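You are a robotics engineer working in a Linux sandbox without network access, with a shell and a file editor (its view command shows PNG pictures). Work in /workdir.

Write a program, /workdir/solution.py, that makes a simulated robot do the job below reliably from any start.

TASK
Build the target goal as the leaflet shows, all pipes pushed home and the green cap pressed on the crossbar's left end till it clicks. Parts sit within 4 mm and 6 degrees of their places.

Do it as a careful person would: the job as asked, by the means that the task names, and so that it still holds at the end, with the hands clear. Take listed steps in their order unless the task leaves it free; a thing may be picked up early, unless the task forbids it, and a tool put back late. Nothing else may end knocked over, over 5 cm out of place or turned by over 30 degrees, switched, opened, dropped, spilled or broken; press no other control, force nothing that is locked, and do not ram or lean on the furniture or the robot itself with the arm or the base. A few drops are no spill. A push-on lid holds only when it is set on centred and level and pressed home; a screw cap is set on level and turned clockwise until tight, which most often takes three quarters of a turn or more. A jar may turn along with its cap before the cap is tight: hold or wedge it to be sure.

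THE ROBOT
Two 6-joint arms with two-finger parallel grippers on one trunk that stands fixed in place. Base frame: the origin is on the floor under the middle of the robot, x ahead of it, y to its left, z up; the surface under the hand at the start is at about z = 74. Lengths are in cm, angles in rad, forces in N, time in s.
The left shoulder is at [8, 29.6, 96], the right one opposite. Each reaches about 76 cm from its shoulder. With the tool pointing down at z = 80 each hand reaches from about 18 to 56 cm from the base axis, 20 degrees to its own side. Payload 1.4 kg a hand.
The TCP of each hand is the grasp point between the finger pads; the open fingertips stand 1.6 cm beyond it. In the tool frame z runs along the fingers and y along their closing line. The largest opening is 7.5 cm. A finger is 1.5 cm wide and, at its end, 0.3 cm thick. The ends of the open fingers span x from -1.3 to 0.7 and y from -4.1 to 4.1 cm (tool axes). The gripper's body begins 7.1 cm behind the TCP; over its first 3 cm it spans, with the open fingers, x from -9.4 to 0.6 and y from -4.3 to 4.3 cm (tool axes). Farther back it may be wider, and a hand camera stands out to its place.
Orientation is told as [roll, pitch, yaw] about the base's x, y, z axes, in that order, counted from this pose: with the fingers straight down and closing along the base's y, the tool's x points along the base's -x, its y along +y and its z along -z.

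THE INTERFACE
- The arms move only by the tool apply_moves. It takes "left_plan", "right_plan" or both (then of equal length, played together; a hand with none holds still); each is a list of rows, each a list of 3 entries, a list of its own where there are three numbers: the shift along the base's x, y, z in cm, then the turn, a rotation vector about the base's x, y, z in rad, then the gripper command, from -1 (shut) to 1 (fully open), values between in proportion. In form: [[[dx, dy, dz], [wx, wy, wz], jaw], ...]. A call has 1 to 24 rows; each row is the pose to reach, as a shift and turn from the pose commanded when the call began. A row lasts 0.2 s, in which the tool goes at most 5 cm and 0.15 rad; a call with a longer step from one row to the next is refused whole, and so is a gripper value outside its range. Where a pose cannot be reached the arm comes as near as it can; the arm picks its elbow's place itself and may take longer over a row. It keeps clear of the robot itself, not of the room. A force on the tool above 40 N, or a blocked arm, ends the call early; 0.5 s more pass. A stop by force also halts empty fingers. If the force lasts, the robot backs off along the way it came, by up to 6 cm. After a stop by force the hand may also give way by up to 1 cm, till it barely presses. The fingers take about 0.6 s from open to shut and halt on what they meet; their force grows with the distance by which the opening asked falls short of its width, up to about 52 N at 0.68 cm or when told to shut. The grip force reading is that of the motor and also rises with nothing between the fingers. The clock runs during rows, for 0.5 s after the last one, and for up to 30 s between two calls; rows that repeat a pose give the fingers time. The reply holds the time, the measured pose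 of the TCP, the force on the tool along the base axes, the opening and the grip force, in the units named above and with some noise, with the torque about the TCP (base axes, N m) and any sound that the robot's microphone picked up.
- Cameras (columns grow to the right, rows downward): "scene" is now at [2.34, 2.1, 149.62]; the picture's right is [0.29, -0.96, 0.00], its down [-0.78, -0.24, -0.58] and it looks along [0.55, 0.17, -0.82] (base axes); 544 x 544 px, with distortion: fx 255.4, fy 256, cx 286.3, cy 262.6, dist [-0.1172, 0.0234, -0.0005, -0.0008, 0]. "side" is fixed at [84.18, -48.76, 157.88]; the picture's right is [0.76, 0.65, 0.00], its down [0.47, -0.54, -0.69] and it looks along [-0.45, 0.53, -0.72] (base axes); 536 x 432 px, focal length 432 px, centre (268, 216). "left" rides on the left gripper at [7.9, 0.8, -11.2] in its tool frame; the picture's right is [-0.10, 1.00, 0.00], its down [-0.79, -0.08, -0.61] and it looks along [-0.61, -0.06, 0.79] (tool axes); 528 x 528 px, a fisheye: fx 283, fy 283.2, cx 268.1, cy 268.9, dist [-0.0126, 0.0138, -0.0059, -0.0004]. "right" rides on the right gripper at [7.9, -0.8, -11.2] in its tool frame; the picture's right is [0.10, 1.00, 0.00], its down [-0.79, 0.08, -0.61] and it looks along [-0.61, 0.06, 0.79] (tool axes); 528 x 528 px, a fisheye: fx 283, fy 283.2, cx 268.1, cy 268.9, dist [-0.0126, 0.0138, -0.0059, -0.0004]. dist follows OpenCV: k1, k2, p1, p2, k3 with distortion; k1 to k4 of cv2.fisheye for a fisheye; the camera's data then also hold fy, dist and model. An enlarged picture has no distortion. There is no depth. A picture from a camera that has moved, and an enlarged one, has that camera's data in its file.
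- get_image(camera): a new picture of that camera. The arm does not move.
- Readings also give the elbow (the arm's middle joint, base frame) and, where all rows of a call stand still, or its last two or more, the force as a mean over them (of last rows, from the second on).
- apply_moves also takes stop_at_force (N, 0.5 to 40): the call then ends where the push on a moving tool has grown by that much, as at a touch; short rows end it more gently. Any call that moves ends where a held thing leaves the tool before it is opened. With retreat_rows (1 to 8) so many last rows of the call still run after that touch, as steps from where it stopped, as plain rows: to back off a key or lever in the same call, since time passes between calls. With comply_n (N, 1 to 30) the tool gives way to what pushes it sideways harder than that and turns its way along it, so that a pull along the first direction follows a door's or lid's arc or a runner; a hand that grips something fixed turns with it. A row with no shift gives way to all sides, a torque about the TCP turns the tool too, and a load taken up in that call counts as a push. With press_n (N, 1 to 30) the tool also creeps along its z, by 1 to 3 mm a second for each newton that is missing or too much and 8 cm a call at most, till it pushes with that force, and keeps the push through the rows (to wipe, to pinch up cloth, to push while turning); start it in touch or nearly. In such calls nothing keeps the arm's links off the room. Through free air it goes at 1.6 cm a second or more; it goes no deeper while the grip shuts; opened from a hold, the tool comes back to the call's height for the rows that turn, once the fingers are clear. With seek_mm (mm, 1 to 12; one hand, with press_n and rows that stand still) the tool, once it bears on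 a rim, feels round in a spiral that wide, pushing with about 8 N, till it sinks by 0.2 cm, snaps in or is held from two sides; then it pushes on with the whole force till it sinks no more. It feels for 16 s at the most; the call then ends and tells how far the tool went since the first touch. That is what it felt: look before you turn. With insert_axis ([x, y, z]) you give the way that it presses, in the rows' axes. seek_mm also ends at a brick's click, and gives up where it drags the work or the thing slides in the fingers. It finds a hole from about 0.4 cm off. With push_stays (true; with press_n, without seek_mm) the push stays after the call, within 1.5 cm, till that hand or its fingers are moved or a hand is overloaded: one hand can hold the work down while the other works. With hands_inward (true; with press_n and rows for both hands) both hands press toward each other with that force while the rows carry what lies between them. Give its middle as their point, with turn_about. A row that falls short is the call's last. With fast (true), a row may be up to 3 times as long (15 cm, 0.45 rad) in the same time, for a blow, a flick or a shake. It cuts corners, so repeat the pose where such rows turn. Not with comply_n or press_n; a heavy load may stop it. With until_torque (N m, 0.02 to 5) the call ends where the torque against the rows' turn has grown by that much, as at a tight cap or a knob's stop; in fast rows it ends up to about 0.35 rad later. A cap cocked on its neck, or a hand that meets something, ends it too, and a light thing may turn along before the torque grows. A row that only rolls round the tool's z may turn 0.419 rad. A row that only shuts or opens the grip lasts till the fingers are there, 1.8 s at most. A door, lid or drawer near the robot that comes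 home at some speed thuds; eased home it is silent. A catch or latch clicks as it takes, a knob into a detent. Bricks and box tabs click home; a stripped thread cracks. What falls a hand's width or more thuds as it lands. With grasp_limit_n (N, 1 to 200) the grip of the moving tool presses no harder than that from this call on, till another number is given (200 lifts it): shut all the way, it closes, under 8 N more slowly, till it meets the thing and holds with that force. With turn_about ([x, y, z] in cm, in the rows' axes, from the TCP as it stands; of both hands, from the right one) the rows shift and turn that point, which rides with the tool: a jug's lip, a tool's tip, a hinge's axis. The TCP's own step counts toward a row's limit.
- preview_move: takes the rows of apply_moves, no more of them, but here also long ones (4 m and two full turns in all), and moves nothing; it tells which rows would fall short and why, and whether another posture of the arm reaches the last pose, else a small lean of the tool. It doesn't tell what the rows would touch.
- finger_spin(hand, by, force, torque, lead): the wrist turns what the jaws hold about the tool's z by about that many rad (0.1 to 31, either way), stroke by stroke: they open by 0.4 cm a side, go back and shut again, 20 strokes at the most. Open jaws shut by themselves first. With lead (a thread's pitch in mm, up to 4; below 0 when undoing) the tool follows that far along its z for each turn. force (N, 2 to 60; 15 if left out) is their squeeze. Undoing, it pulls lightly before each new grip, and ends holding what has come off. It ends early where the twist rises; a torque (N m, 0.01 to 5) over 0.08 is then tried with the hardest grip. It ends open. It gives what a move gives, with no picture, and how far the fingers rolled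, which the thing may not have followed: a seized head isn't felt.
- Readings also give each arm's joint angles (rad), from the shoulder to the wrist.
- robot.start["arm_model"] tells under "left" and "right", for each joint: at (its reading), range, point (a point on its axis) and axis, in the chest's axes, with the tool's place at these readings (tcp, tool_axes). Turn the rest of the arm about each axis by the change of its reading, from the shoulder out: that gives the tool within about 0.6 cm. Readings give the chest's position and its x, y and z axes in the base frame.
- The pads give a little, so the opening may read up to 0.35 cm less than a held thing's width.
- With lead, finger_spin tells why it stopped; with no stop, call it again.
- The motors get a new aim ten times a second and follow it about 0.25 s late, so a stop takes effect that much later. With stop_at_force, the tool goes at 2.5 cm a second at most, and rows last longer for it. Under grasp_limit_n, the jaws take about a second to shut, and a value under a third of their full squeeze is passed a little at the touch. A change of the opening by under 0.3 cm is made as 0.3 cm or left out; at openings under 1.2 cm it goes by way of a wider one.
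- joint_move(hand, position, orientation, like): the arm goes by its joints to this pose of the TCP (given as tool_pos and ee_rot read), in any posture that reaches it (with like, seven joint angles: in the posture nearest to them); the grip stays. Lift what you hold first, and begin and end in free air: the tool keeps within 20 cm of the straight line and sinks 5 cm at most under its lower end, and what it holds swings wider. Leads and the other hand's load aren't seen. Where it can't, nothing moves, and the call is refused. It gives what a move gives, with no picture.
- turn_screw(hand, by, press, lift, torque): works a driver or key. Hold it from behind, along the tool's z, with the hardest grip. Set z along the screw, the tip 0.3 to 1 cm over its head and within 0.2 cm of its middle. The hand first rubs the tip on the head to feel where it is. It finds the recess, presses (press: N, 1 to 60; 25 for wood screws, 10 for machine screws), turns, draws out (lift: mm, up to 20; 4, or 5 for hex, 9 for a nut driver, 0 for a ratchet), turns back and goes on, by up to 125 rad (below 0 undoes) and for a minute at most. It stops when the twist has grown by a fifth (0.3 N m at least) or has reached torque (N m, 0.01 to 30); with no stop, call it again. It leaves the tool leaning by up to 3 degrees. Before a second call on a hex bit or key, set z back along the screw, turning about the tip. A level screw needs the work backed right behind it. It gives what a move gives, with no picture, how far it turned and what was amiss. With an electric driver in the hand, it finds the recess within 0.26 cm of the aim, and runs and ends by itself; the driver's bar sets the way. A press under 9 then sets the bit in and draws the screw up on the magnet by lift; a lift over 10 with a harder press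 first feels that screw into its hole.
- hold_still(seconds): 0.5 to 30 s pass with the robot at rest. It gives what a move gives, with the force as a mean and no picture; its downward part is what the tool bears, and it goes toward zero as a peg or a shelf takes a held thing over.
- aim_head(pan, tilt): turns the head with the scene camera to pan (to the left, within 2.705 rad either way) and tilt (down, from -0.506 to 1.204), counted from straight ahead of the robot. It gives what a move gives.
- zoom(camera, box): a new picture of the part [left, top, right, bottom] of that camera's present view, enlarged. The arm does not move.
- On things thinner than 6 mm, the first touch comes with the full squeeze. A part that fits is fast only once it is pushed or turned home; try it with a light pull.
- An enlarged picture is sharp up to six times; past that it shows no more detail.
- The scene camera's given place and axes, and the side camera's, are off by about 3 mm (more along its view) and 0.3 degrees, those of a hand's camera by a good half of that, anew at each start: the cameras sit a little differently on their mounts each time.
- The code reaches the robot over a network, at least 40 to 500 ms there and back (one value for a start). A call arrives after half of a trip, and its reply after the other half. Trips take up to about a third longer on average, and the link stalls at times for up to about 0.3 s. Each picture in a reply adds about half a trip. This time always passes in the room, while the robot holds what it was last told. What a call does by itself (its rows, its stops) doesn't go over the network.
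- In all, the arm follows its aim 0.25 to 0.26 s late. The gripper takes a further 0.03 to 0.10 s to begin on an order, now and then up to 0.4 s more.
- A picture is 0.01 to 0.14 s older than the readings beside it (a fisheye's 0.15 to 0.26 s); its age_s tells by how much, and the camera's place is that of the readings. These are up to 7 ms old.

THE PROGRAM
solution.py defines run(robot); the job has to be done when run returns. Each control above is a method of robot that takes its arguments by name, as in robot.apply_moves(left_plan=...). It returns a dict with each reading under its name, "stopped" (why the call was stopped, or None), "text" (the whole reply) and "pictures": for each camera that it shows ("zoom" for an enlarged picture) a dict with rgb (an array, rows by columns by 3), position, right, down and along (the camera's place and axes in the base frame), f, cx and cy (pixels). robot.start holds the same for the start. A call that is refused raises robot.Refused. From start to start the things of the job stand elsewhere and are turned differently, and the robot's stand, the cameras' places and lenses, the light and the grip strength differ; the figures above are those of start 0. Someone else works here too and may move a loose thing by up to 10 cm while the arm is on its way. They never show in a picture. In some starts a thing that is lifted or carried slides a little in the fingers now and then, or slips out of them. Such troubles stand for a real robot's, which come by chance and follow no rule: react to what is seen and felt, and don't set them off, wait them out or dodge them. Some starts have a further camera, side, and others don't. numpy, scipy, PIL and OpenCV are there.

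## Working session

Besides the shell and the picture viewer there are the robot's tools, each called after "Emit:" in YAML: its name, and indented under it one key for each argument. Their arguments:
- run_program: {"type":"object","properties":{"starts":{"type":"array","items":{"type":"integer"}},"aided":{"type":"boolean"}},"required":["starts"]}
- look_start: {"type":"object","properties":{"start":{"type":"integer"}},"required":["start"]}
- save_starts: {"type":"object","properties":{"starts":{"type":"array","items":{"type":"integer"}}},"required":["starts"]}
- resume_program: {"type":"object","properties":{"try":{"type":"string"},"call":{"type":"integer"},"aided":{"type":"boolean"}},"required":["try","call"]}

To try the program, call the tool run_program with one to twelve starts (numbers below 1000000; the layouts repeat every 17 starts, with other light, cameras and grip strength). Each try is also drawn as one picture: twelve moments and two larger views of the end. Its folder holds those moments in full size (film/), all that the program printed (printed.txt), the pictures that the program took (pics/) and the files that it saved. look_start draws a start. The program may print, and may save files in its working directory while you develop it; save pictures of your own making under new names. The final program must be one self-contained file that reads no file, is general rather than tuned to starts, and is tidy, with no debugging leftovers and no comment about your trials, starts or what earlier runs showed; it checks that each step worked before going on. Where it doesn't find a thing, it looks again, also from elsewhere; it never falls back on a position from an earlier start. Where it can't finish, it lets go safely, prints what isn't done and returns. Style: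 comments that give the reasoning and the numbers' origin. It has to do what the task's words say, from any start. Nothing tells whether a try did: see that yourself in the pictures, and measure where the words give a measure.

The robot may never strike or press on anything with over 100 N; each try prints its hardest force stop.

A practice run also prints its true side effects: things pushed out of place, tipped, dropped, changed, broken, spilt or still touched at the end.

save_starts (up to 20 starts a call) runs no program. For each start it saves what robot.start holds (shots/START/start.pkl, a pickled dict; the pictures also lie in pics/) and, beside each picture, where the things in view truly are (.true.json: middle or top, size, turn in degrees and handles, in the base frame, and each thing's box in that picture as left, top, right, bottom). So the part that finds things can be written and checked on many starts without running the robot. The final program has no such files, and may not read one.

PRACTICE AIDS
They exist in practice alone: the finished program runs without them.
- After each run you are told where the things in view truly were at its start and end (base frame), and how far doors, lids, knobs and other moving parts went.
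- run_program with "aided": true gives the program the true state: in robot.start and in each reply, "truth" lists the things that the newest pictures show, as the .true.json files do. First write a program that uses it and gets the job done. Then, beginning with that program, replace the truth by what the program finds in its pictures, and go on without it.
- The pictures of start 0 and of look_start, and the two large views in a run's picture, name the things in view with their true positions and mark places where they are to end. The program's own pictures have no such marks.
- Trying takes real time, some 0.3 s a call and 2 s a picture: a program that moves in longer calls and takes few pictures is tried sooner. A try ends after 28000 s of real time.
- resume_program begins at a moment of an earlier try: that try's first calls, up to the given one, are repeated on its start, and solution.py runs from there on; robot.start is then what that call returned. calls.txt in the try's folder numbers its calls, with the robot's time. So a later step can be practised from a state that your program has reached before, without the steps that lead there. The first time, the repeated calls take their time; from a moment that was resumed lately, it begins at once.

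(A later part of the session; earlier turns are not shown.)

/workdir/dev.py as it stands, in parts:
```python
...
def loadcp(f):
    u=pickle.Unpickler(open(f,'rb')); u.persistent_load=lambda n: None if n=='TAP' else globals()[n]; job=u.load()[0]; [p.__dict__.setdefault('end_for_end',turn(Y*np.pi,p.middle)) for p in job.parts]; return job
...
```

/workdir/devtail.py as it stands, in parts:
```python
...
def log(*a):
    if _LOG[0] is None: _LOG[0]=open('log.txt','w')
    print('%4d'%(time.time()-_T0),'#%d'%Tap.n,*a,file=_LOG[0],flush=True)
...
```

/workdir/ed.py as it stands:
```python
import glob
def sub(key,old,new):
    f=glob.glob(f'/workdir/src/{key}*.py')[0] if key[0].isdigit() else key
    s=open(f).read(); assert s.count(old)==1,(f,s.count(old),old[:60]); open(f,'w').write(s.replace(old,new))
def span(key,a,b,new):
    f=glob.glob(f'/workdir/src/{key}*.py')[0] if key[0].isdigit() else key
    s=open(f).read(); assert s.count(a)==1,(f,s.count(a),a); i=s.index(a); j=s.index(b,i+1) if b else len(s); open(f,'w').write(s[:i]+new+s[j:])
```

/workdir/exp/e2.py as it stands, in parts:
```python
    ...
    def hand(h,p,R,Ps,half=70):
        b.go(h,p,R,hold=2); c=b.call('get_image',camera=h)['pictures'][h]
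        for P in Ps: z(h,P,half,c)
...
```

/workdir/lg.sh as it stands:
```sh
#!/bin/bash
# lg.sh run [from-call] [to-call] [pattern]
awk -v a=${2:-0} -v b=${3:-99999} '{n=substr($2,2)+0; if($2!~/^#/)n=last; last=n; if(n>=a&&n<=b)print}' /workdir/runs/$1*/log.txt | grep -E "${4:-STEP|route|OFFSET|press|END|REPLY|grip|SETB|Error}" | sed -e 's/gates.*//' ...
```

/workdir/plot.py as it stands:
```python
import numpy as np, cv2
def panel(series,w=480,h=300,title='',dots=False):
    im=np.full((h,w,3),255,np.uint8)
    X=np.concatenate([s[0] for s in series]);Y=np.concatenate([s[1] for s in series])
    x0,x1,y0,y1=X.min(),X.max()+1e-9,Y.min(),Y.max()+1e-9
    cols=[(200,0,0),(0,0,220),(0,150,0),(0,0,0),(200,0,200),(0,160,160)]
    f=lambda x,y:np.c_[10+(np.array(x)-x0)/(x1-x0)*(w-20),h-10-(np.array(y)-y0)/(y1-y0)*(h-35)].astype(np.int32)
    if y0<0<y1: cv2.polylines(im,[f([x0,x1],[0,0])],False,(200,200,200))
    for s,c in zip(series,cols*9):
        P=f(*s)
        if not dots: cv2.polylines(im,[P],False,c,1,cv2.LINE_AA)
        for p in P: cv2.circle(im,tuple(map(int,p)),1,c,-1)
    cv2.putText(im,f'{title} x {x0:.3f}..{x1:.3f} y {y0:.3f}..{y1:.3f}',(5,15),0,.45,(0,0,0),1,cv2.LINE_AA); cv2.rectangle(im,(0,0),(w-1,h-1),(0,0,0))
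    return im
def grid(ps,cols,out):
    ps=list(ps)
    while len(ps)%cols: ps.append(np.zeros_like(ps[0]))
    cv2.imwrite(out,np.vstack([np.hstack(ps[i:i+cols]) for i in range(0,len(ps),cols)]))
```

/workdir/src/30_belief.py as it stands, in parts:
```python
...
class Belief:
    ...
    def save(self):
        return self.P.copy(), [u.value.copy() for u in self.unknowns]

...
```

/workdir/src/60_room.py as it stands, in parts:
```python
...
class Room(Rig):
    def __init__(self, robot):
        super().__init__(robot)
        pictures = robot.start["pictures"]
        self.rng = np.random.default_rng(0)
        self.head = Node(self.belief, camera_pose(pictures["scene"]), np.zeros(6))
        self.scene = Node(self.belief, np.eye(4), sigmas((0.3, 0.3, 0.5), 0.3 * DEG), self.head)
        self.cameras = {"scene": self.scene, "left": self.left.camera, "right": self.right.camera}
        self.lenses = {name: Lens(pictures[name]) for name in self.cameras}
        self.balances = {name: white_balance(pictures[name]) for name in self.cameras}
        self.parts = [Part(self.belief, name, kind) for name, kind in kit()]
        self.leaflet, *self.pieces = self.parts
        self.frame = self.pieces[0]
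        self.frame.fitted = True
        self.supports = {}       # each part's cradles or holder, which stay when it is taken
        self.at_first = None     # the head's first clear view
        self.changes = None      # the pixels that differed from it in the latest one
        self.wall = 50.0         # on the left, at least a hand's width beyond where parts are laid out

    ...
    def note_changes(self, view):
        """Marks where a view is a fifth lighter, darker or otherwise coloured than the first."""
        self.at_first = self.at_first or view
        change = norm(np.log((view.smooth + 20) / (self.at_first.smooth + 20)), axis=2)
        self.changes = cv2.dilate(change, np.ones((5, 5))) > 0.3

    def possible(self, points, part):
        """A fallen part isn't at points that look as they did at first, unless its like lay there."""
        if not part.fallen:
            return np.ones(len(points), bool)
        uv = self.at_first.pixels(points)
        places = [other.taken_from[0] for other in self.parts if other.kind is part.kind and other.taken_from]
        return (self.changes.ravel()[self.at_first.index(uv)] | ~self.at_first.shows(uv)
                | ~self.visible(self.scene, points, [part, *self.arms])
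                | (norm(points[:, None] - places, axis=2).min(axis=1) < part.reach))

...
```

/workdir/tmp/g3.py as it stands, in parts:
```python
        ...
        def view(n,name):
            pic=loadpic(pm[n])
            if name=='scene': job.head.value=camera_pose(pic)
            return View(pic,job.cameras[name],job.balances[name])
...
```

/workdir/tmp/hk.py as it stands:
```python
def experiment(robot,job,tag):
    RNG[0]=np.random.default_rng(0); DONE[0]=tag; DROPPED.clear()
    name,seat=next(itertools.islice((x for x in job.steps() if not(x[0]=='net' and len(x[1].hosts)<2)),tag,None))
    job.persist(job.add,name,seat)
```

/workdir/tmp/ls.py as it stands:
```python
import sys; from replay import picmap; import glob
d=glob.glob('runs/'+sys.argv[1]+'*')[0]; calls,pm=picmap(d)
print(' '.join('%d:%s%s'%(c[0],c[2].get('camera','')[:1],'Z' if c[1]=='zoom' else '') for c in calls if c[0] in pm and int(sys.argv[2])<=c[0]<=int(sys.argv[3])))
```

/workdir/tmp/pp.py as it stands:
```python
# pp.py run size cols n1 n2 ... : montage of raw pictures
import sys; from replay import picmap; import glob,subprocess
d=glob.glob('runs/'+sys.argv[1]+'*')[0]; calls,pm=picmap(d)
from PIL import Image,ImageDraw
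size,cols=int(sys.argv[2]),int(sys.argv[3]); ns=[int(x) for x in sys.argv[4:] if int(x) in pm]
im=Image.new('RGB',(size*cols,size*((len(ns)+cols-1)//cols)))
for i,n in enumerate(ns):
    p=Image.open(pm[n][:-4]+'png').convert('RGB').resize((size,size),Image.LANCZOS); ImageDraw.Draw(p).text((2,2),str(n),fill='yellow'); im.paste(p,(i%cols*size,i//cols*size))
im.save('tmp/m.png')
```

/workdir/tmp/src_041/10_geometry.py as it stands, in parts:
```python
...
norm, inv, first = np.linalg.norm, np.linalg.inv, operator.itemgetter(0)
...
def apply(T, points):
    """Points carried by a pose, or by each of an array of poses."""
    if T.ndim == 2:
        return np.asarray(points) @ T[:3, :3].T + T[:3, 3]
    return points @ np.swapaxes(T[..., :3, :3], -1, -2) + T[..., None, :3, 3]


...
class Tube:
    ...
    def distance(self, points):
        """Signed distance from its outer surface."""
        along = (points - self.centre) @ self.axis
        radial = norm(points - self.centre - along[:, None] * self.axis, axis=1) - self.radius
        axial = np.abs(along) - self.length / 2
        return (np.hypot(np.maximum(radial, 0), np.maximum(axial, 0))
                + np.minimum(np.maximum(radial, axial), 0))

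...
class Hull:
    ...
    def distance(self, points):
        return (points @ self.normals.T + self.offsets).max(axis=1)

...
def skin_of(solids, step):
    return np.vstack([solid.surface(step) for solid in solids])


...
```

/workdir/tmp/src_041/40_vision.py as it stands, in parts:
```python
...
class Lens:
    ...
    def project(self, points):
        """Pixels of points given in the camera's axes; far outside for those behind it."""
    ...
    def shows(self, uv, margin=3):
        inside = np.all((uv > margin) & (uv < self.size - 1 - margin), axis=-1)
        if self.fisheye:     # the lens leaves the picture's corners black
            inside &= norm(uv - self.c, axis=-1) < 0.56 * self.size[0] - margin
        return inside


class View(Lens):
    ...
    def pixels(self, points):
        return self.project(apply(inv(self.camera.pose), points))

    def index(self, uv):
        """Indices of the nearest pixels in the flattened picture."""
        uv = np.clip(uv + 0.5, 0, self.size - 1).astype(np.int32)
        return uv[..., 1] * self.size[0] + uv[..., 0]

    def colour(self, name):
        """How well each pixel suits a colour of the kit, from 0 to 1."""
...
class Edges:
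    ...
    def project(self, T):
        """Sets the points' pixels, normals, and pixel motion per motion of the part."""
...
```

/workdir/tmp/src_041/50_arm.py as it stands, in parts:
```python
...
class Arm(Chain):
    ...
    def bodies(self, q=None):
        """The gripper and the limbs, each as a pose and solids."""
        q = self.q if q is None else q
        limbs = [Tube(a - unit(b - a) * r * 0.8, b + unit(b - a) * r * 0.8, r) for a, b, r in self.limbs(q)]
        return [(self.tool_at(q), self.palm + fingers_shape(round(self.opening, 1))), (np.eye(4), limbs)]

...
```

View /workdir/tmp/m.png

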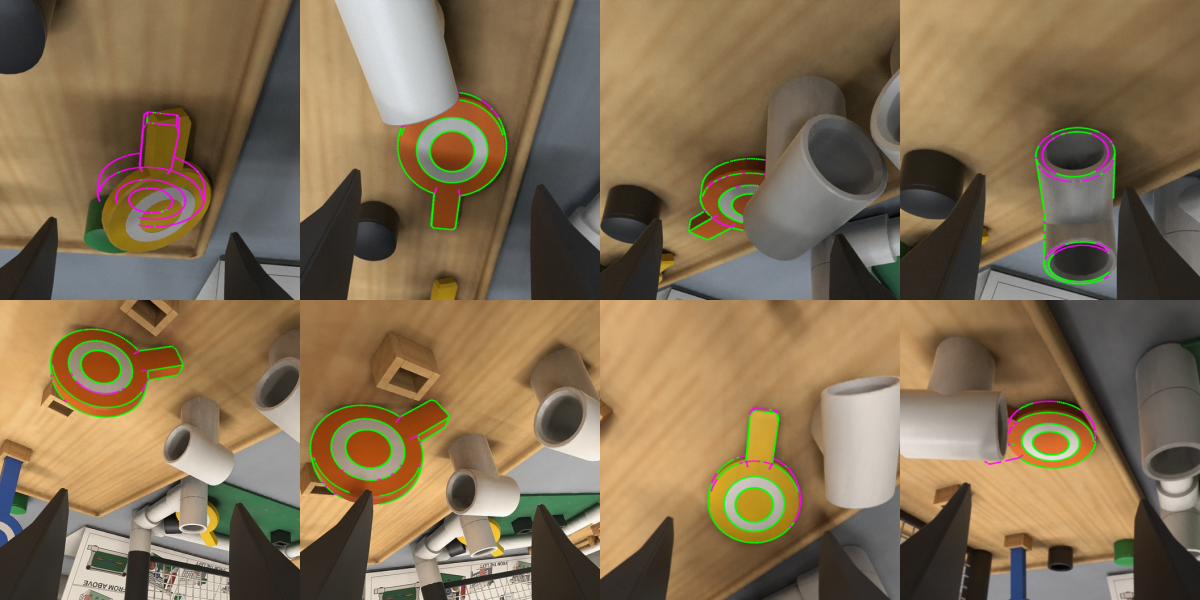

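```bash
cd /workdir && python3 - <<'EOF'
from ed import *
idx='''
    def index(self, uv):
        """Indices of the nearest pixels in the flattened picture."""
        uv = np.clip(uv + 0.5, 0, self.size - 1).astype(np.int32)
        return uv[..., 1] * self.size[0] + uv[..., 0]
'''
sub('40',idx,'')
sub('40','''        return inside

''','''        return inside
'''+idx+'\n')
sub('60','''        self.at_first = self.at_first or view
        change = norm(np.log((view.smooth + 20) / (self.at_first.smooth + 20)), axis=2)
''','''        if self.at_first is None:
            self.at_first = view.smooth
        change = norm(np.log((view.smooth + 20) / (self.at_first + 20)), axis=2)
''')
sub('60','''        uv = self.at_first.pixels(points)
''','''        lens = self.lenses["scene"]
        uv = lens.project(apply(inv(self.scene.pose), points))
''')
sub('60','''self.changes.ravel()[self.at_first.index(uv)] | ~self.at_first.shows(uv)''','''self.changes.ravel()[lens.index(uv)] | ~lens.shows(uv)''')
sub('60',"# the head's first clear view","# the head's first picture with the arms out of the way")
EOF
P='DROP|TRUTH (gr|ne|cr|lo)|SETBACK|route|RESULT|REPLY'; W=150 ./lg.sh 041_start86 200 290 "$P"; W=150 ./lg.sh 041_start86 1418 1700 "$P"; echo; W=150 ./lg.sh 041_start95 1155 1300 "$P"; echo;  W=150 ./lg.sh 041_start91 428 520 "$P|TRUTH";  W=150 ./lg.sh 041_start91 700 830 "$P"
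```

```text
#201 route net [ 44.24 -46.58 85.13] fit 0.5s
#202 DROP net [ 44.17 -46.61 88.38] 5 28
#203 REPLY ['heard: thud'] None
#204 SETBACK dropped on purpose
#212 TRUTH net True [ 43.19 -40.8 76.85] | [42.9, -40.4, 76.8] y-178 t96
#212 SETBACK no way to bring the net to its place
#216 TRUTH net True [ 43.18 -40.79 76.86] | [42.9, -40.4, 76.8] y-178 t96
#216 SETBACK no way to bring the net to its place
#220 TRUTH net True [ 43.15 -40.75 76.93] | [42.9, -40.4, 76.8] y-178 t96
#220 route net [ 43.15 -40.75 76.93] pick right at[ -0.3 -12.8 6. ] z[ 0.6 0.6 -0.5] x[-0.4 -0.4 -0.9] w2.9 0.6s
#236 route net [ 44.24 -40.27 84.43] fit 0.5s
#275 RESULT net:ok/3
#282 route black cap [ 48.23 -23. 75.41] pick right at[-0.7 0. 1.9] z[ 0.7 0. -0.7] x[-0.7 0. -0.7] w2.8 1.6s
#1419 route crossbar [41.77 31.94 79.9 ] fit 0.3s
#1420 DROP crossbar [45.85 30.37 90.02] 6 40
#1421 REPLY ['heard: thud'] None
#1422 SETBACK dropped on purpose
#1431 TRUTH crossbar True [47.25 30.64 77.44] | [46.2, 31.8, 77.2] y94 t86
#1431 route crossbar [47.25 30.64 77.44] pick right at[-0.7 0. 32.4] z[ 1. 0. -0.] x[-0. 0. -1.] w2.8 0.7s
#1442 SETBACK a straight move is out of reach
#1444 route crossbar [47.45 31.23 76.96] pick left at[ 0.6 0. 32.9] z[-1. 0. -0.3] x[-0.3 0. 1. ] w2.8 2.0s
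#1460 SETBACK something keeps the fingers from the crossbar
#1462 route crossbar [47.34 31.31 76.87] pick left at[ 0.7 0. 32.8] z[-1. 0. -0.] x[-0. 0. 1.] w2.8 2.0s
#1474 SETBACK something keeps the fingers from the crossbar
#1476 route crossbar [47.3 31.36 76.91] pick left at[-0.1 0. 23.2] z[-0.9 0. -0.5] x[-0.5 0. 0.9] w2.1 3.2s
#1484 route crossbar [46.86 31.32 80.98] pass at[-0. 0. 25.8] z[ 1. 0. -0.] x[-0. 0. -1.] w2.1 0.7s
#1502 route crossbar [ 38.61 -3.82 104.7 ] fit 0.3s
#1583 RESULT crossbar:ok/4
#1584 route green cap [ 63.18 -27.31 74.83] pick right at[-0.5 0. 1.8] z[ 0.5 0. -0.9] x[-0.9 0. -0.5] w2.8 1.6s
#1594 route green cap [ 63.25 -27.16 79.17] put 1.1s
#1595 DROP green cap [ 61.65 -28.99 83.43] 11 47
#1597 SETBACK dropped on purpose
#1606 TRUTH green cap True [ 68.68 -18.56 75.69] |
#1606 route green cap [ 68.68 -18.56 75.69] pick right at[-0.7 0. 0.4] z[0.9 0. 0.5] x[ 0.5 0. -0.9] w2.8 3.5s
#1609 SETBACK the green cap is not where it was
#1615 TRUTH green cap True [ 69.3 -18.77 75. ] |
#1615 SETBACK no way to bring the green cap to its place
#1619 TRUTH green cap True [ 69.12 -18.71 75.21] |
#1619 route green cap [ 69.12 -18.71 75.21] pick right at[-1. 0. 2.2] z[ 0.7 0. -0.7] x[-0.7 0. -0.7] w2.8 4.1s
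#1637 route green cap [ 69.71 -18.5 79.59] put 3.5s
#1644 route green cap [30.15 -5.8 74.91] pick left at[0. 0. 2.] z[-0.3 0. -1. ] x[-1. 0. 0.3] w2.8 4.1s
#1656 route green cap [30.18 -5.52 79.38] fit 3.4s
#1692 REPLY ['heard: snap'] None

#1157 route green cap [ 59.68 -25.2 79.44] put 1.0s
#1158 DROP green cap [ 60.5 -25.05 84.35] 6 42
#1160 SETBACK dropped on purpose
#1169 TRUTH green cap True [47.38 4.14 74.93] |
#1169 SETBACK no way to bring the green cap to its place
#1173 TRUTH green cap False [47.38 4.14 74.93] |
#1177 route green cap [ 52.34 -25.84 75.78] pick right at[0.5 0. 1.8] z[-0.9 0. -0.5] x[-0.5 0. 0.9] w2.8 3.7s
#1180 SETBACK the green cap is the other way round
#1181 route green cap [ 52.34 -25.93 75.75] pick right at[-0.7 0. 0.4] z[0.9 0. 0.5] x[ 0.5 0. -0.9] w2.8 4.1s
#1193 route green cap [ 52.71 -26.07 80.71] pass at[-1. 0. 2.3] z[ 0.7 0. -0.7] x[-0.7 0. -0.7] w2.8 3.8s
#1206 SETBACK something keeps the fingers from the green cap
#1208 route green cap [31.39 -0.98 95.6 ] pass at[-0.5 0. 1.8] z[ 0.5 0. -0.9] x[-0.9 0. -0.5] w2.8 3.9s
#1223 SETBACK something keeps the fingers from the green cap
#1225 route green cap [48.54 6.13 99.17] pass at[-1. 0. 2.3] z[ 0.7 0. -0.7] x[-0.7 0. -0.7] w2.8 3.9s
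#1240 SETBACK something keeps the fingers from the green cap
#1242 route green cap [31.2 -0.88 95.79] pass at[-0.9 0. 2. ] z[ 0.8 0. -0.7] x[-0.7 0. -0.8] w2.8 4.3s
#1262 route green cap [36.73 9.73 97.63] fit 3.4s
#1293 REPLY ['heard: snap'] None

#429 route black cap [ 45.6 -34.97 79.86] fit 1.0s
#430 DROP black cap [ 46.23 -34.96 88.89] 7 18
#431 REPLY ['heard: thud'] None
#432 SETBACK dropped on purpose
#444 TRUTH black cap True [ 46.04 -34.89 75.48] | [53.3, 6.5, 89.2] y-164 t0 [46.2, -34.7, 75.7] y128 t0
#444 route black cap [ 46.04 -34.89 75.48] pick right at[-0.7 0. 0.4] z[0.9 0. 0.5] x[ 0.5 0. -0.9] w2.8 4.3s
#448 SETBACK the black cap is the other way round
#451 route black cap [ 46.37 -35.15 74.91] pick right at[0.5 0. 1.8] z[-0.9 0. -0.5] x[-0.5 0. 0.9] w2.8 4.1s
#453 SETBACK the black cap is not where it was
#462 TRUTH black cap True [ 46.13 -34.97 75.31] | [53.3, 6.5, 89.2] y-164 t0 [46.2, -34.7, 75.7] y128 t0
#462 route black cap [ 46.13 -34.97 75.31] pick right at[0.6 0. 0.3] z[-0.5 0. 0.9] x[0.9 0. 0.5] w2.8 4.0s
#466 SETBACK the black cap is the other way round
#468 route black cap [ 46.11 -34.93 75.28] pick right at[-0.5 0. 1.8] z[ 0.5 0. -0.9] x[-0.9 0. -0.5] w2.8 4.3s
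#477 route black cap [ 45.96 -34.99 79.71] fit 3.6s
#511 RESULT black cap:ok/4
#514 route yellow target [ 39.44 -36.72 78.13] pick right at[-0.2 0. 4.9] z[ 0.6 0. -0.8] x[-0.8 0. -0.6] w5.4 0.4s
#710 SETBACK no way to bring the blue target to its place
#765 REPLY ["left hand out of reach, approached as far as the arm can: row 12 (row 12: the arm would meet the robot's body; short by 1.6 cm and 0.035 
#765 SETBACK the arm fell short
#765 RESULT blue target:FAIL/8
#766 route long pipe [30.1 16.55 76.73] pick left at[-0.1 0. 8.3] z[ 1. 0. -0.3] x[-0.3 0. -1. ] w2.1 0.8s
#777 route long pipe [30.4 16.48 81.09] fit 0.4s
#778 DROP long pipe [41.48 7.5 98.59] 11 23
#779 REPLY ['heard: thud'] None
#780 SETBACK dropped on purpose
#781 REPLY ['heard: thud'] None
#788 TRUTH long pipe False [41.45 7.47 98.54] | [29.7, 22.3, 76.8] y-89 t90 [50.8, -52.5, 1.1] y125 t90
#788 RESULT long pipe:floor/1
#789 route long pipe [30.04 22.05 76.7 ] pick left at[-0.1 0. 8.3] z[ 1. 0. -0.3] x[-0.3 0. -1. ] w2.1 0.7s
#799 route long pipe [29.94 22. 81.09] fit 0.4s
#800 DROP long pipe [30.83 21.85 88.59] 7 32
#801 REPLY ['heard: thud'] None
#802 SETBACK dropped on purpose
#811 TRUTH long pipe True [31.02 22.23 76.42] | [30.6, 22.4, 76.9] y-89 t90 [50.8, -52.5, 1.1] y125 t90
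#811 route long pipe [31.02 22.23 76.42] pick left at[-0.1 0. 15.1] z[ 1. 0. -0.3] x[-0.3 0. -1. ] w2.1 0.7s
#818 SETBACK the fingers missed the long pipe
#826 TRUTH long pipe True [31.06 22.31 76.39] | [30.7, 22.4, 76.8] y-89 t90 [50.8, -52.5, 1.1] y125 t90
#826 route long pipe [31.06 22.31 76.39] pick left at[-0. 0. 15.1] z[ 1. 0. -0.] x[-0. 0. -1.] w2.1 0.7s
```

```bash
cd /workdir && W=130 ./lg.sh 041_start95 1190 1262 'move|view.*green|SETB|route|grip' | sed -e 's/dq.*F/F/'; python3 - <<'EOF'
from PIL import Image,ImageDraw
import glob,os
fs=[f for f in sorted(glob.glob('/workdir/runs/041_start95/ov_*.jpg')) if int(f[-8:-4]) in (1193,1197,1198,1199,1200,1202,1204,1206,1212,1213,1214,1215,1216,1217,1218)][:12]
im=Image.new('RGB',(1200,900))
for i,f in enumerate(fs):
    p=Image.open(f).resize((300,300),Image.LANCZOS); ImageDraw.Draw(p).text((2,2),f[-8:-4],fill='yellow'); im.paste(p,(i%4*300,i//4*300))
im.save('/workdir/tmp/m.png')
EOF
```

```text
#1191 grip right (0, 200) 2.71 53.8
#1192 move right 6 [ 51.64 -26.22 81.19] err [ 0.11 -0. 0.26] F [1. 0. 0.]
#1193 view r283 n3 greenc:58/6
#1193 route green cap [ 52.71 -26.07 80.71] pass at[-1. 0. 2.3] z[ 0.7 0. -0.7] x[-0.7 0. -0.7] w2.8 3.8s
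#1195 move right 39 [29.98 1.27 97.8 ] err [ 0.07 0.18 -0.19] F [0. 1. 0.]
#1197 move left 22 [ 29.04 7.42 100.13] err [ 0.18 0.12 -0.09] F [-0. -0. 0.]
#1199 view l890 r676 n2 greenc:88/50
#1201 move left 5 [29.89 3.95 98.17] err [-0.29 0.34 0. ] F [-1. 4. -0.]
#1202 view l814 n2 greenc:69/50
#1204 move left 3 [30.37 2.56 96.98] err [-0.27 0.38 -0.25] F [-0. 7. -0.]
#1205 view l814 n2 greenc:67/50
#1206 SETBACK something keeps the fingers from the green cap
#1207 grip right (0, 200) 2.69 54.0
#1208 route green cap [31.39 -0.98 95.6 ] pass at[-0.5 0. 1.8] z[ 0.5 0. -0.9] x[-0.9 0. -0.5] w2.8 3.9s
#1210 move left 25 [ 22.95 32.29 132.12] err [-0.18 -0.3 0.38] F [0. 1.
#1212 move right 23 [ 45.92 7.85 100.07] err [-0.24 -0.13 -0.03] F [ 0. -1. -1
#1214 move left 25 [ 41.97 12.78 100.92] err [-0.02 0.18 0.1 ] F [-0. 0. 0.]
#1216 view l846 r700 n2 greenc:83/34
#1218 move left 5 [44.78 9.64 99.92] err [-0.37 0.19 0.03] F [-2. 3. 0.]
#1219 view l780 n2 greenc:87/50
#1221 move left 3 [46.07 8.6 99.55] err [-0.39 0.39 -0.01] F [-3. 5. 1.]
#1222 view l768 n2 greenc:83/50
#1223 SETBACK something keeps the fingers from the green cap
#1224 grip right (0, 200) 2.69 54.1
#1225 route green cap [48.54 6.13 99.17] pass at[-1. 0. 2.3] z[ 0.7 0. -0.7] x[-0.7 0. -0.7] w2.8 3.9s
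#1227 move left 26 [ 22.92 32.01 132.1 ] err [-0.21 -0.56 0.36] F [0. 1
#1229 move right 22 [29.98 1.19 97.94] err [ 0.07 0.11 -0.05] F [ 1. -0. -1.]
#1231 move left 22 [ 28.8 7.02 100.32] err [-0.03 -0.08 0.17] F [ 1. 0. -0.]
#1233 view l895 r665 n2 greenc:85/51
#1235 move left 5 [29.82 3.88 98.16] err [-0.37 0.38 -0.09] F [-2. 4. 0.]
#1236 view l813 n2 greenc:65/42
#1238 move left 3 [30.23 2.63 97.19] err [-0.32 0.52 -0.07] F [-1. 8. 1.]
#1239 view l817 n3 greenc:59/33
#1240 SETBACK something keeps the fingers from the green cap
#1241 grip right (0, 200) 2.69 54.1
#1242 route green cap [31.2 -0.88 95.79] pass at[-0.9 0. 2. ] z[ 0.8 0. -0.7] x[-0.7 0. -0.8] w2.8 4.3s
#1244 move left 24 [ 22.95 32.68 132.01] err [-0.18 0.11 0.26] F [-0.
#1245 move right 16 [36.1 8.78 97.81] err [-0.05 -0. -0.35] F [-0. 0. -1.]
#1247 move left 19 [ 37.65 13.07 102.13] err [ 0.08 -0.06 0.07] F [-1. -1. -1.
#1249 view l912 r690 n3 greenc:68/10
#1251 move left 5 [36.71 10.71 98.51] err [-0.08 0.05 -0.01] F [0. 0. 0.]
#1252 view l717 n2 greenc:61/45
#1254 move left 1 [36.72 10.51 98.47] err [-0.14 0.05 -0.01] F [-1. 0. 1.]
#1255 view l717 n2 greenc:59/44
#1257 grip left (0, 200) 2.76 53.7
#1258 grip right (4.49,) 4.51 0.0
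#1259 move right 4 [32.66 6.54 99.08] err [ 0.15 0.09 -0.09] F [-0. 0. -1.]
#1260 view l283 n2 greenc:96/80
#1262 move right 35 [ 24.35 -32.81 131.26] err [-0.09 0.03 -0.01] F [0. 0
#1262 route green cap [36.73 9.73 97.63] fit 3.4s
```

View /workdir/tmp/m.png

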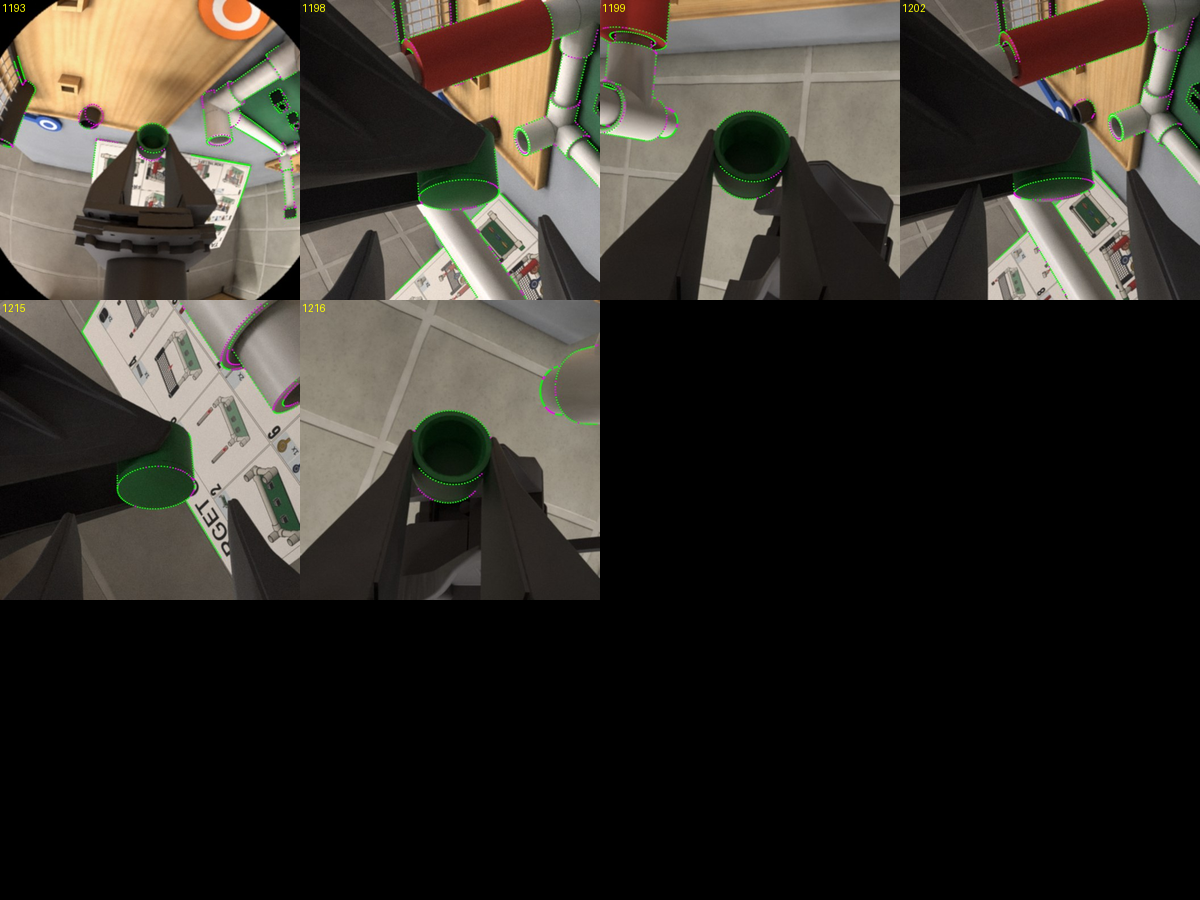

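```bash
cd /workdir && HOOK=tmp/hk.py python3 - 041_start95 1204,1207,1221,1224,1238,1254 < replay.py; cat > tmp/t5.py <<'EOF'
from dev import *
names='slide motor plug stalk cam f+ f- l0 l1 l2 l3'.split()
for n in (1204,1207,1221,1224,1238,1254):
    job=loadcp('tmp/st_041_start95_%d.pkl'%n)
    L,R=[[(T,s) for T,ss in a.bodies() for s in ss] for a in job.arms]
    out=[]
    for i,(T,s) in enumerate(L):
        P=apply(T,skin_of([s],0.4))
        for j,(U,t) in enumerate(R):
            d=t.distance(apply(inv(U),P)); k=d.argmin(); out.append((round(d[k],2),names[i],names[j],apply(inv(job.left.hand.pose),P[k]).round(1),apply(inv(job.right.hand.pose),P[k]).round(1)))
    print(n,job.left.opening,job.right.opening); [print('   ',*o) for o in sorted(out,key=first)[:5]]
EOF
python3 - < tmp/t5.py; python3 - 041_start95 500 2 1205 1206 1222 1223 < tmp/pp.py; python3 - 041_start95 1195 1225 < tmp/ls.py
```

```text
1198:lZ 1199:rZ 1200:lZ 1202:lZ 1203:lZ 1205:lZ 1206:lZ 1208:sZ 1215:lZ 1216:rZ 1217:lZ 1219:lZ 1220:lZ 1222:lZ 1223:lZ 1225:sZTraceback (most recent call last):
  File "<stdin>", line 10, in <module>
IndexError: list index out of range
```

```bash
cd /workdir && sed -i "s/l2 l3'/l2 l3 l4 l5 l6'/" tmp/t5.py; python3 - < tmp/t5.py; cat src/45_kinematics.py
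```

```text
1204 4.58 2.69
    0.16 f- f+ [ 0.6 -2.3  1.5] [-2.7  1.2 -0.7]
    1.48 f+ f+ [0.6 2.3 1.5] [-0.6  2.6  3.1]
    1.68 f- f- [-0.8 -2.7  1.2] [-3.8  0.3 -0.3]
    3.19 f+ f- [-0.4  2.3  1.6] [-1.   1.8  3.6]
    4.77 slide f+ [ 0.6 -4.3 -7.1] [-9.9  6.3 -0.9]
1207 4.55 2.69
    0.15 f- f+ [ 0.6 -2.3  1.5] [-2.7  1.2 -0.7]
    1.41 f+ f+ [0.6 2.2 1.5] [-0.5  2.6  3. ]
    1.66 f- f- [-0.8 -2.7  1.2] [-3.8  0.3 -0.2]
    3.16 f+ f- [-0.4  2.2  1.6] [-0.9  1.8  3.5]
    4.84 slide f+ [ 0.6 -4.3 -7.1] [-9.9  6.2 -0.9]
1221 4.58 2.69
    -0.21 f- f+ [ 0.6 -2.6  1.5] [-2.4  1.6 -0.8]
    1.73 f- f- [-1.1 -2.8  0.9] [-3.7  0.4 -0.3]
    1.85 f+ f+ [0.6 2.3 1.5] [0.1 1.7 3.4]
    2.11 f+ f- [-0.4  2.3  1.6] [-0.3  0.8  3.6]
    6.21 slide f+ [ 0.6 -4.3 -7.1] [-9.7  5.9  1.3]
1224 4.58 2.69
    -0.19 f- f+ [ 0.6 -2.7  1.3] [-2.4  1.6 -0.8]
    1.68 f- f- [-1.1 -2.8  0.9] [-3.5  0.3 -0.3]
    1.8 f+ f+ [0.6 2.3 1.5] [0.2 1.7 3.4]
    2.08 f+ f- [-0.5  2.3  1.5] [-0.3  0.7  3.7]
    6.17 slide f+ [ 0.6 -4.3 -7.1] [-9.6  5.8  1.3]
1238 4.58 2.69
    0.15 f- f+ [ 0.6 -2.3  1.5] [-2.7  1.2 -0.7]
    1.48 f+ f+ [0.6 2.3 1.5] [-0.5  2.6  3.1]
    1.65 f- f- [-0.8 -2.7  1.2] [-3.8  0.3 -0.3]
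    3.17 f+ f- [-0.4  2.3  1.6] [-0.9  1.8  3.6]
    4.86 slide f+ [ 0.6 -4.3 -7.1] [-9.9  6.2 -0.8]
1254 4.6 2.69
    0.14 f+ f+ [-0.4  2.6  1.6] [-1.9  1.2 -1.1]
    0.18 f+ f- [ 0.5  3.4 -1.1] [-3.6 -1.2 -1.7]
    1.0 f- f- [ 0.6 -2.3  1.5] [ 1.1 -0.7  2.5]
    1.46 f- f+ [-0.4 -2.3  1.6] [ 0.6 -0.   3. ]
    3.07 slide f- [ 0.6  4.3 -7.1] [-7.9 -5.4 -1.4]
# ======================================================================================
# The arms' kinematics, for arrays of postures at once. The link lengths are those of
# robot.start["arm_model"].
# ======================================================================================

JOINTS = [0, 1, 3, 4, 5, 6]          # the third of the seven listed joints is a dummy
SHOULDER_OUT, UPPER_ARM, FOREARM, WRIST_LINK = 2.0, 26.4, np.array([24.5, 0, 6.0]), 7.4
STRAIGHT = np.arctan2(FOREARM[2], FOREARM[0])    # the elbow's angle at full stretch
WRIST = np.array([-4.4, 0, -16.63])  # where the last two axes cross, in the tool frame
DOWN = np.diag([-1.0, 1.0, -1.0])    # tool axes with the fingers straight down
AHEAD = rot(-Y * np.pi / 2) @ DOWN   # and with the fingers straight ahead


def tool_axes(yaw=0.0, pitch=0.0):
    """A positive pitch swings the fingers from straight down to ahead."""
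    return spin(Z, yaw) @ spin(-Y, pitch) @ DOWN


class Chain:
    def __init__(self, model, chest):
        self.base = chest + np.array([*model["point"][0][:2], model["point"][1][2]])
        self.side = np.sign(self.base[1])
        self.low, self.high = np.array(model["range"])[JOINTS].T
        # A straight elbow and a wrist bent square steer badly, so both are left out.
        self.low[2], self.low[4], self.high[4] = STRAIGHT + 0.08, 0.2, np.pi - 0.2

    def links(self, q):
        """The tool's pose, and a point on each joint's axis with its direction."""
        q = np.moveaxis(q, -1, 0)
        plane = spin(Z, -self.side * q[0])
        fore = plane @ spin(Y, q[1] + q[2] - np.pi / 2)
        link = fore @ spin(Y, q[3])
        palm = link @ spin(Z, self.side * (q[4] - np.pi / 2))
        R = palm @ spin(X, -self.side * q[5]) @ AHEAD
        shoulder = self.base + plane[..., 0] * SHOULDER_OUT
        elbow = shoulder + (plane @ spin(Y, q[1]))[..., 2] * UPPER_ARM
        knuckle = elbow + fore @ FOREARM
        wrist = knuckle + link[..., 0] * WRIST_LINK
        points = [self.base + 0 * wrist, shoulder, elbow, knuckle, wrist, wrist]
        axes = [-self.side * plane[..., 2], *[plane[..., 1]] * 3,
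                self.side * link[..., 2], -self.side * palm[..., 0]]
        return pose(wrist - R @ WRIST, R), np.stack(points, -2), np.stack(axes, -2)

    def forward(self, q):
        return self.links(q)[0]

    def inverse(self, T):
        """Joint angles, elbow up, for a tool pose. Out of reach, the elbow is left nearly straight."""
        R = T[..., :3, :3]
        x, y, z = np.moveaxis(T[..., :3, 3] + R @ WRIST - self.base, -1, 0)
        yaw = np.arctan2(y, x)
        M = spin(Z, -yaw) @ R @ AHEAD.T
        dip = np.arctan2(-M[..., 2, 0], M[..., 0, 0])
        out, up = np.hypot(x, y) - SHOULDER_OUT - WRIST_LINK * np.cos(dip), z + WRIST_LINK * np.sin(dip)
        a, b = UPPER_ARM, norm(FOREARM)
        bend = np.arccos(np.clip((out ** 2 + up ** 2 - a * a - b * b) / (2 * a * b), -1, np.cos(0.12)))
        shoulder = np.arctan2(out, up) - np.arctan2(b * np.sin(bend), a + b * np.cos(bend))
        elbow = bend + STRAIGHT
        return np.stack([-self.side * yaw, shoulder, elbow, dip - shoulder - elbow + np.pi / 2,
                         np.pi / 2 + self.side * np.arcsin(np.clip(M[..., 1, 0], -1, 1)),
                         self.side * np.arctan2(M[..., 1, 2], M[..., 1, 1])], -1)

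    def leeway(self, q):
        """How far the joint nearest to a limit is from it. For the elbow it is the reach to spare
        that counts, which shrinks with the square of its bend."""
        return np.minimum(np.minimum(q - self.low, self.high - q).min(axis=-1), (q[..., 2] - STRAIGHT) ** 2 - 0.015)

    def weight(self, q):
        """Torque of the arm's weight about each joint (N m), from rough masses (kg)."""
        T, points, axes = self.links(q)
        masses = ((1.4, (points[1] + points[2]) / 2, 1), (1.0, (points[2] + points[3]) / 2, 2),
                  (0.4, points[3], 2), (0.4, points[4] + 4 * self.side * axes[4], 3),
                  (1.0, apply(T, (-4.4, 0, -11)), 5))
        return sum(0.098 * kg * np.sum(np.cross(Z, at - points) * axes, axis=1) * (np.arange(6) <= last)
                   for kg, at, last in masses)

    def limbs(self, q):
        """Rods (end, end, radius) that enclose the arm as far as the wrist."""
        _, points, axes = self.links(q)
        _, shoulder, elbow, knuckle, wrist, _ = np.moveaxis(points, -2, 0)
        crook = elbow + 0.2 * (knuckle - elbow + np.cross(knuckle - elbow, axes[..., 1, :]))
        motor = wrist + 6.0 * self.side * axes[..., 4, :]
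        return [(shoulder, elbow, 4.8), (elbow, crook, 4.8), (crook, knuckle, 3.8),
                (knuckle, motor, 4.0), (motor, wrist, 3.8)]
```

```bash
cd /workdir && cat build.sh && wc -l src/*.py && cat dry.sh && awk 'length>120 {print FILENAME": "FNR}' src/*.py
```

```text
#!/bin/bash
# build.sh [experiment]  -> solution.py
cd /workdir
if [ -z "$1" ]; then cat src/*.py > solution.py; else cat src/*.py devtail.py exp/$1.py > solution.py; fi
python3 -c "import ast;ast.parse(open('/workdir/solution.py').read())"
   248 src/10_geometry.py
   195 src/20_parts.py
   184 src/30_belief.py
   406 src/40_vision.py
    86 src/45_kinematics.py
   215 src/50_arm.py
   284 src/60_room.py
   364 src/70_plan.py
   678 src/80_job.py
  2660 total
cd /workdir; (python3 - 0 1 2 3 4 5 6 7 < dry.py > tmp/d1.txt 2>&1 & python3 - 8 9 10 11 12 13 14 15 16 < dry.py > tmp/d2.txt 2>&1; wait); cat tmp/d1.txt tmp/d2.txt | sed -e 's/pick//g' -e 's/ fit//g' -e 's/ | /|/g' -e 's/ pass/>/g' -e 's/ \(1[0-9]\|2[0-9]\)\/[6-9][0-9]//g' -e 's/|[0-9]*\([a-z]\):/|\1/g' -e 's/ zl.*//'
```

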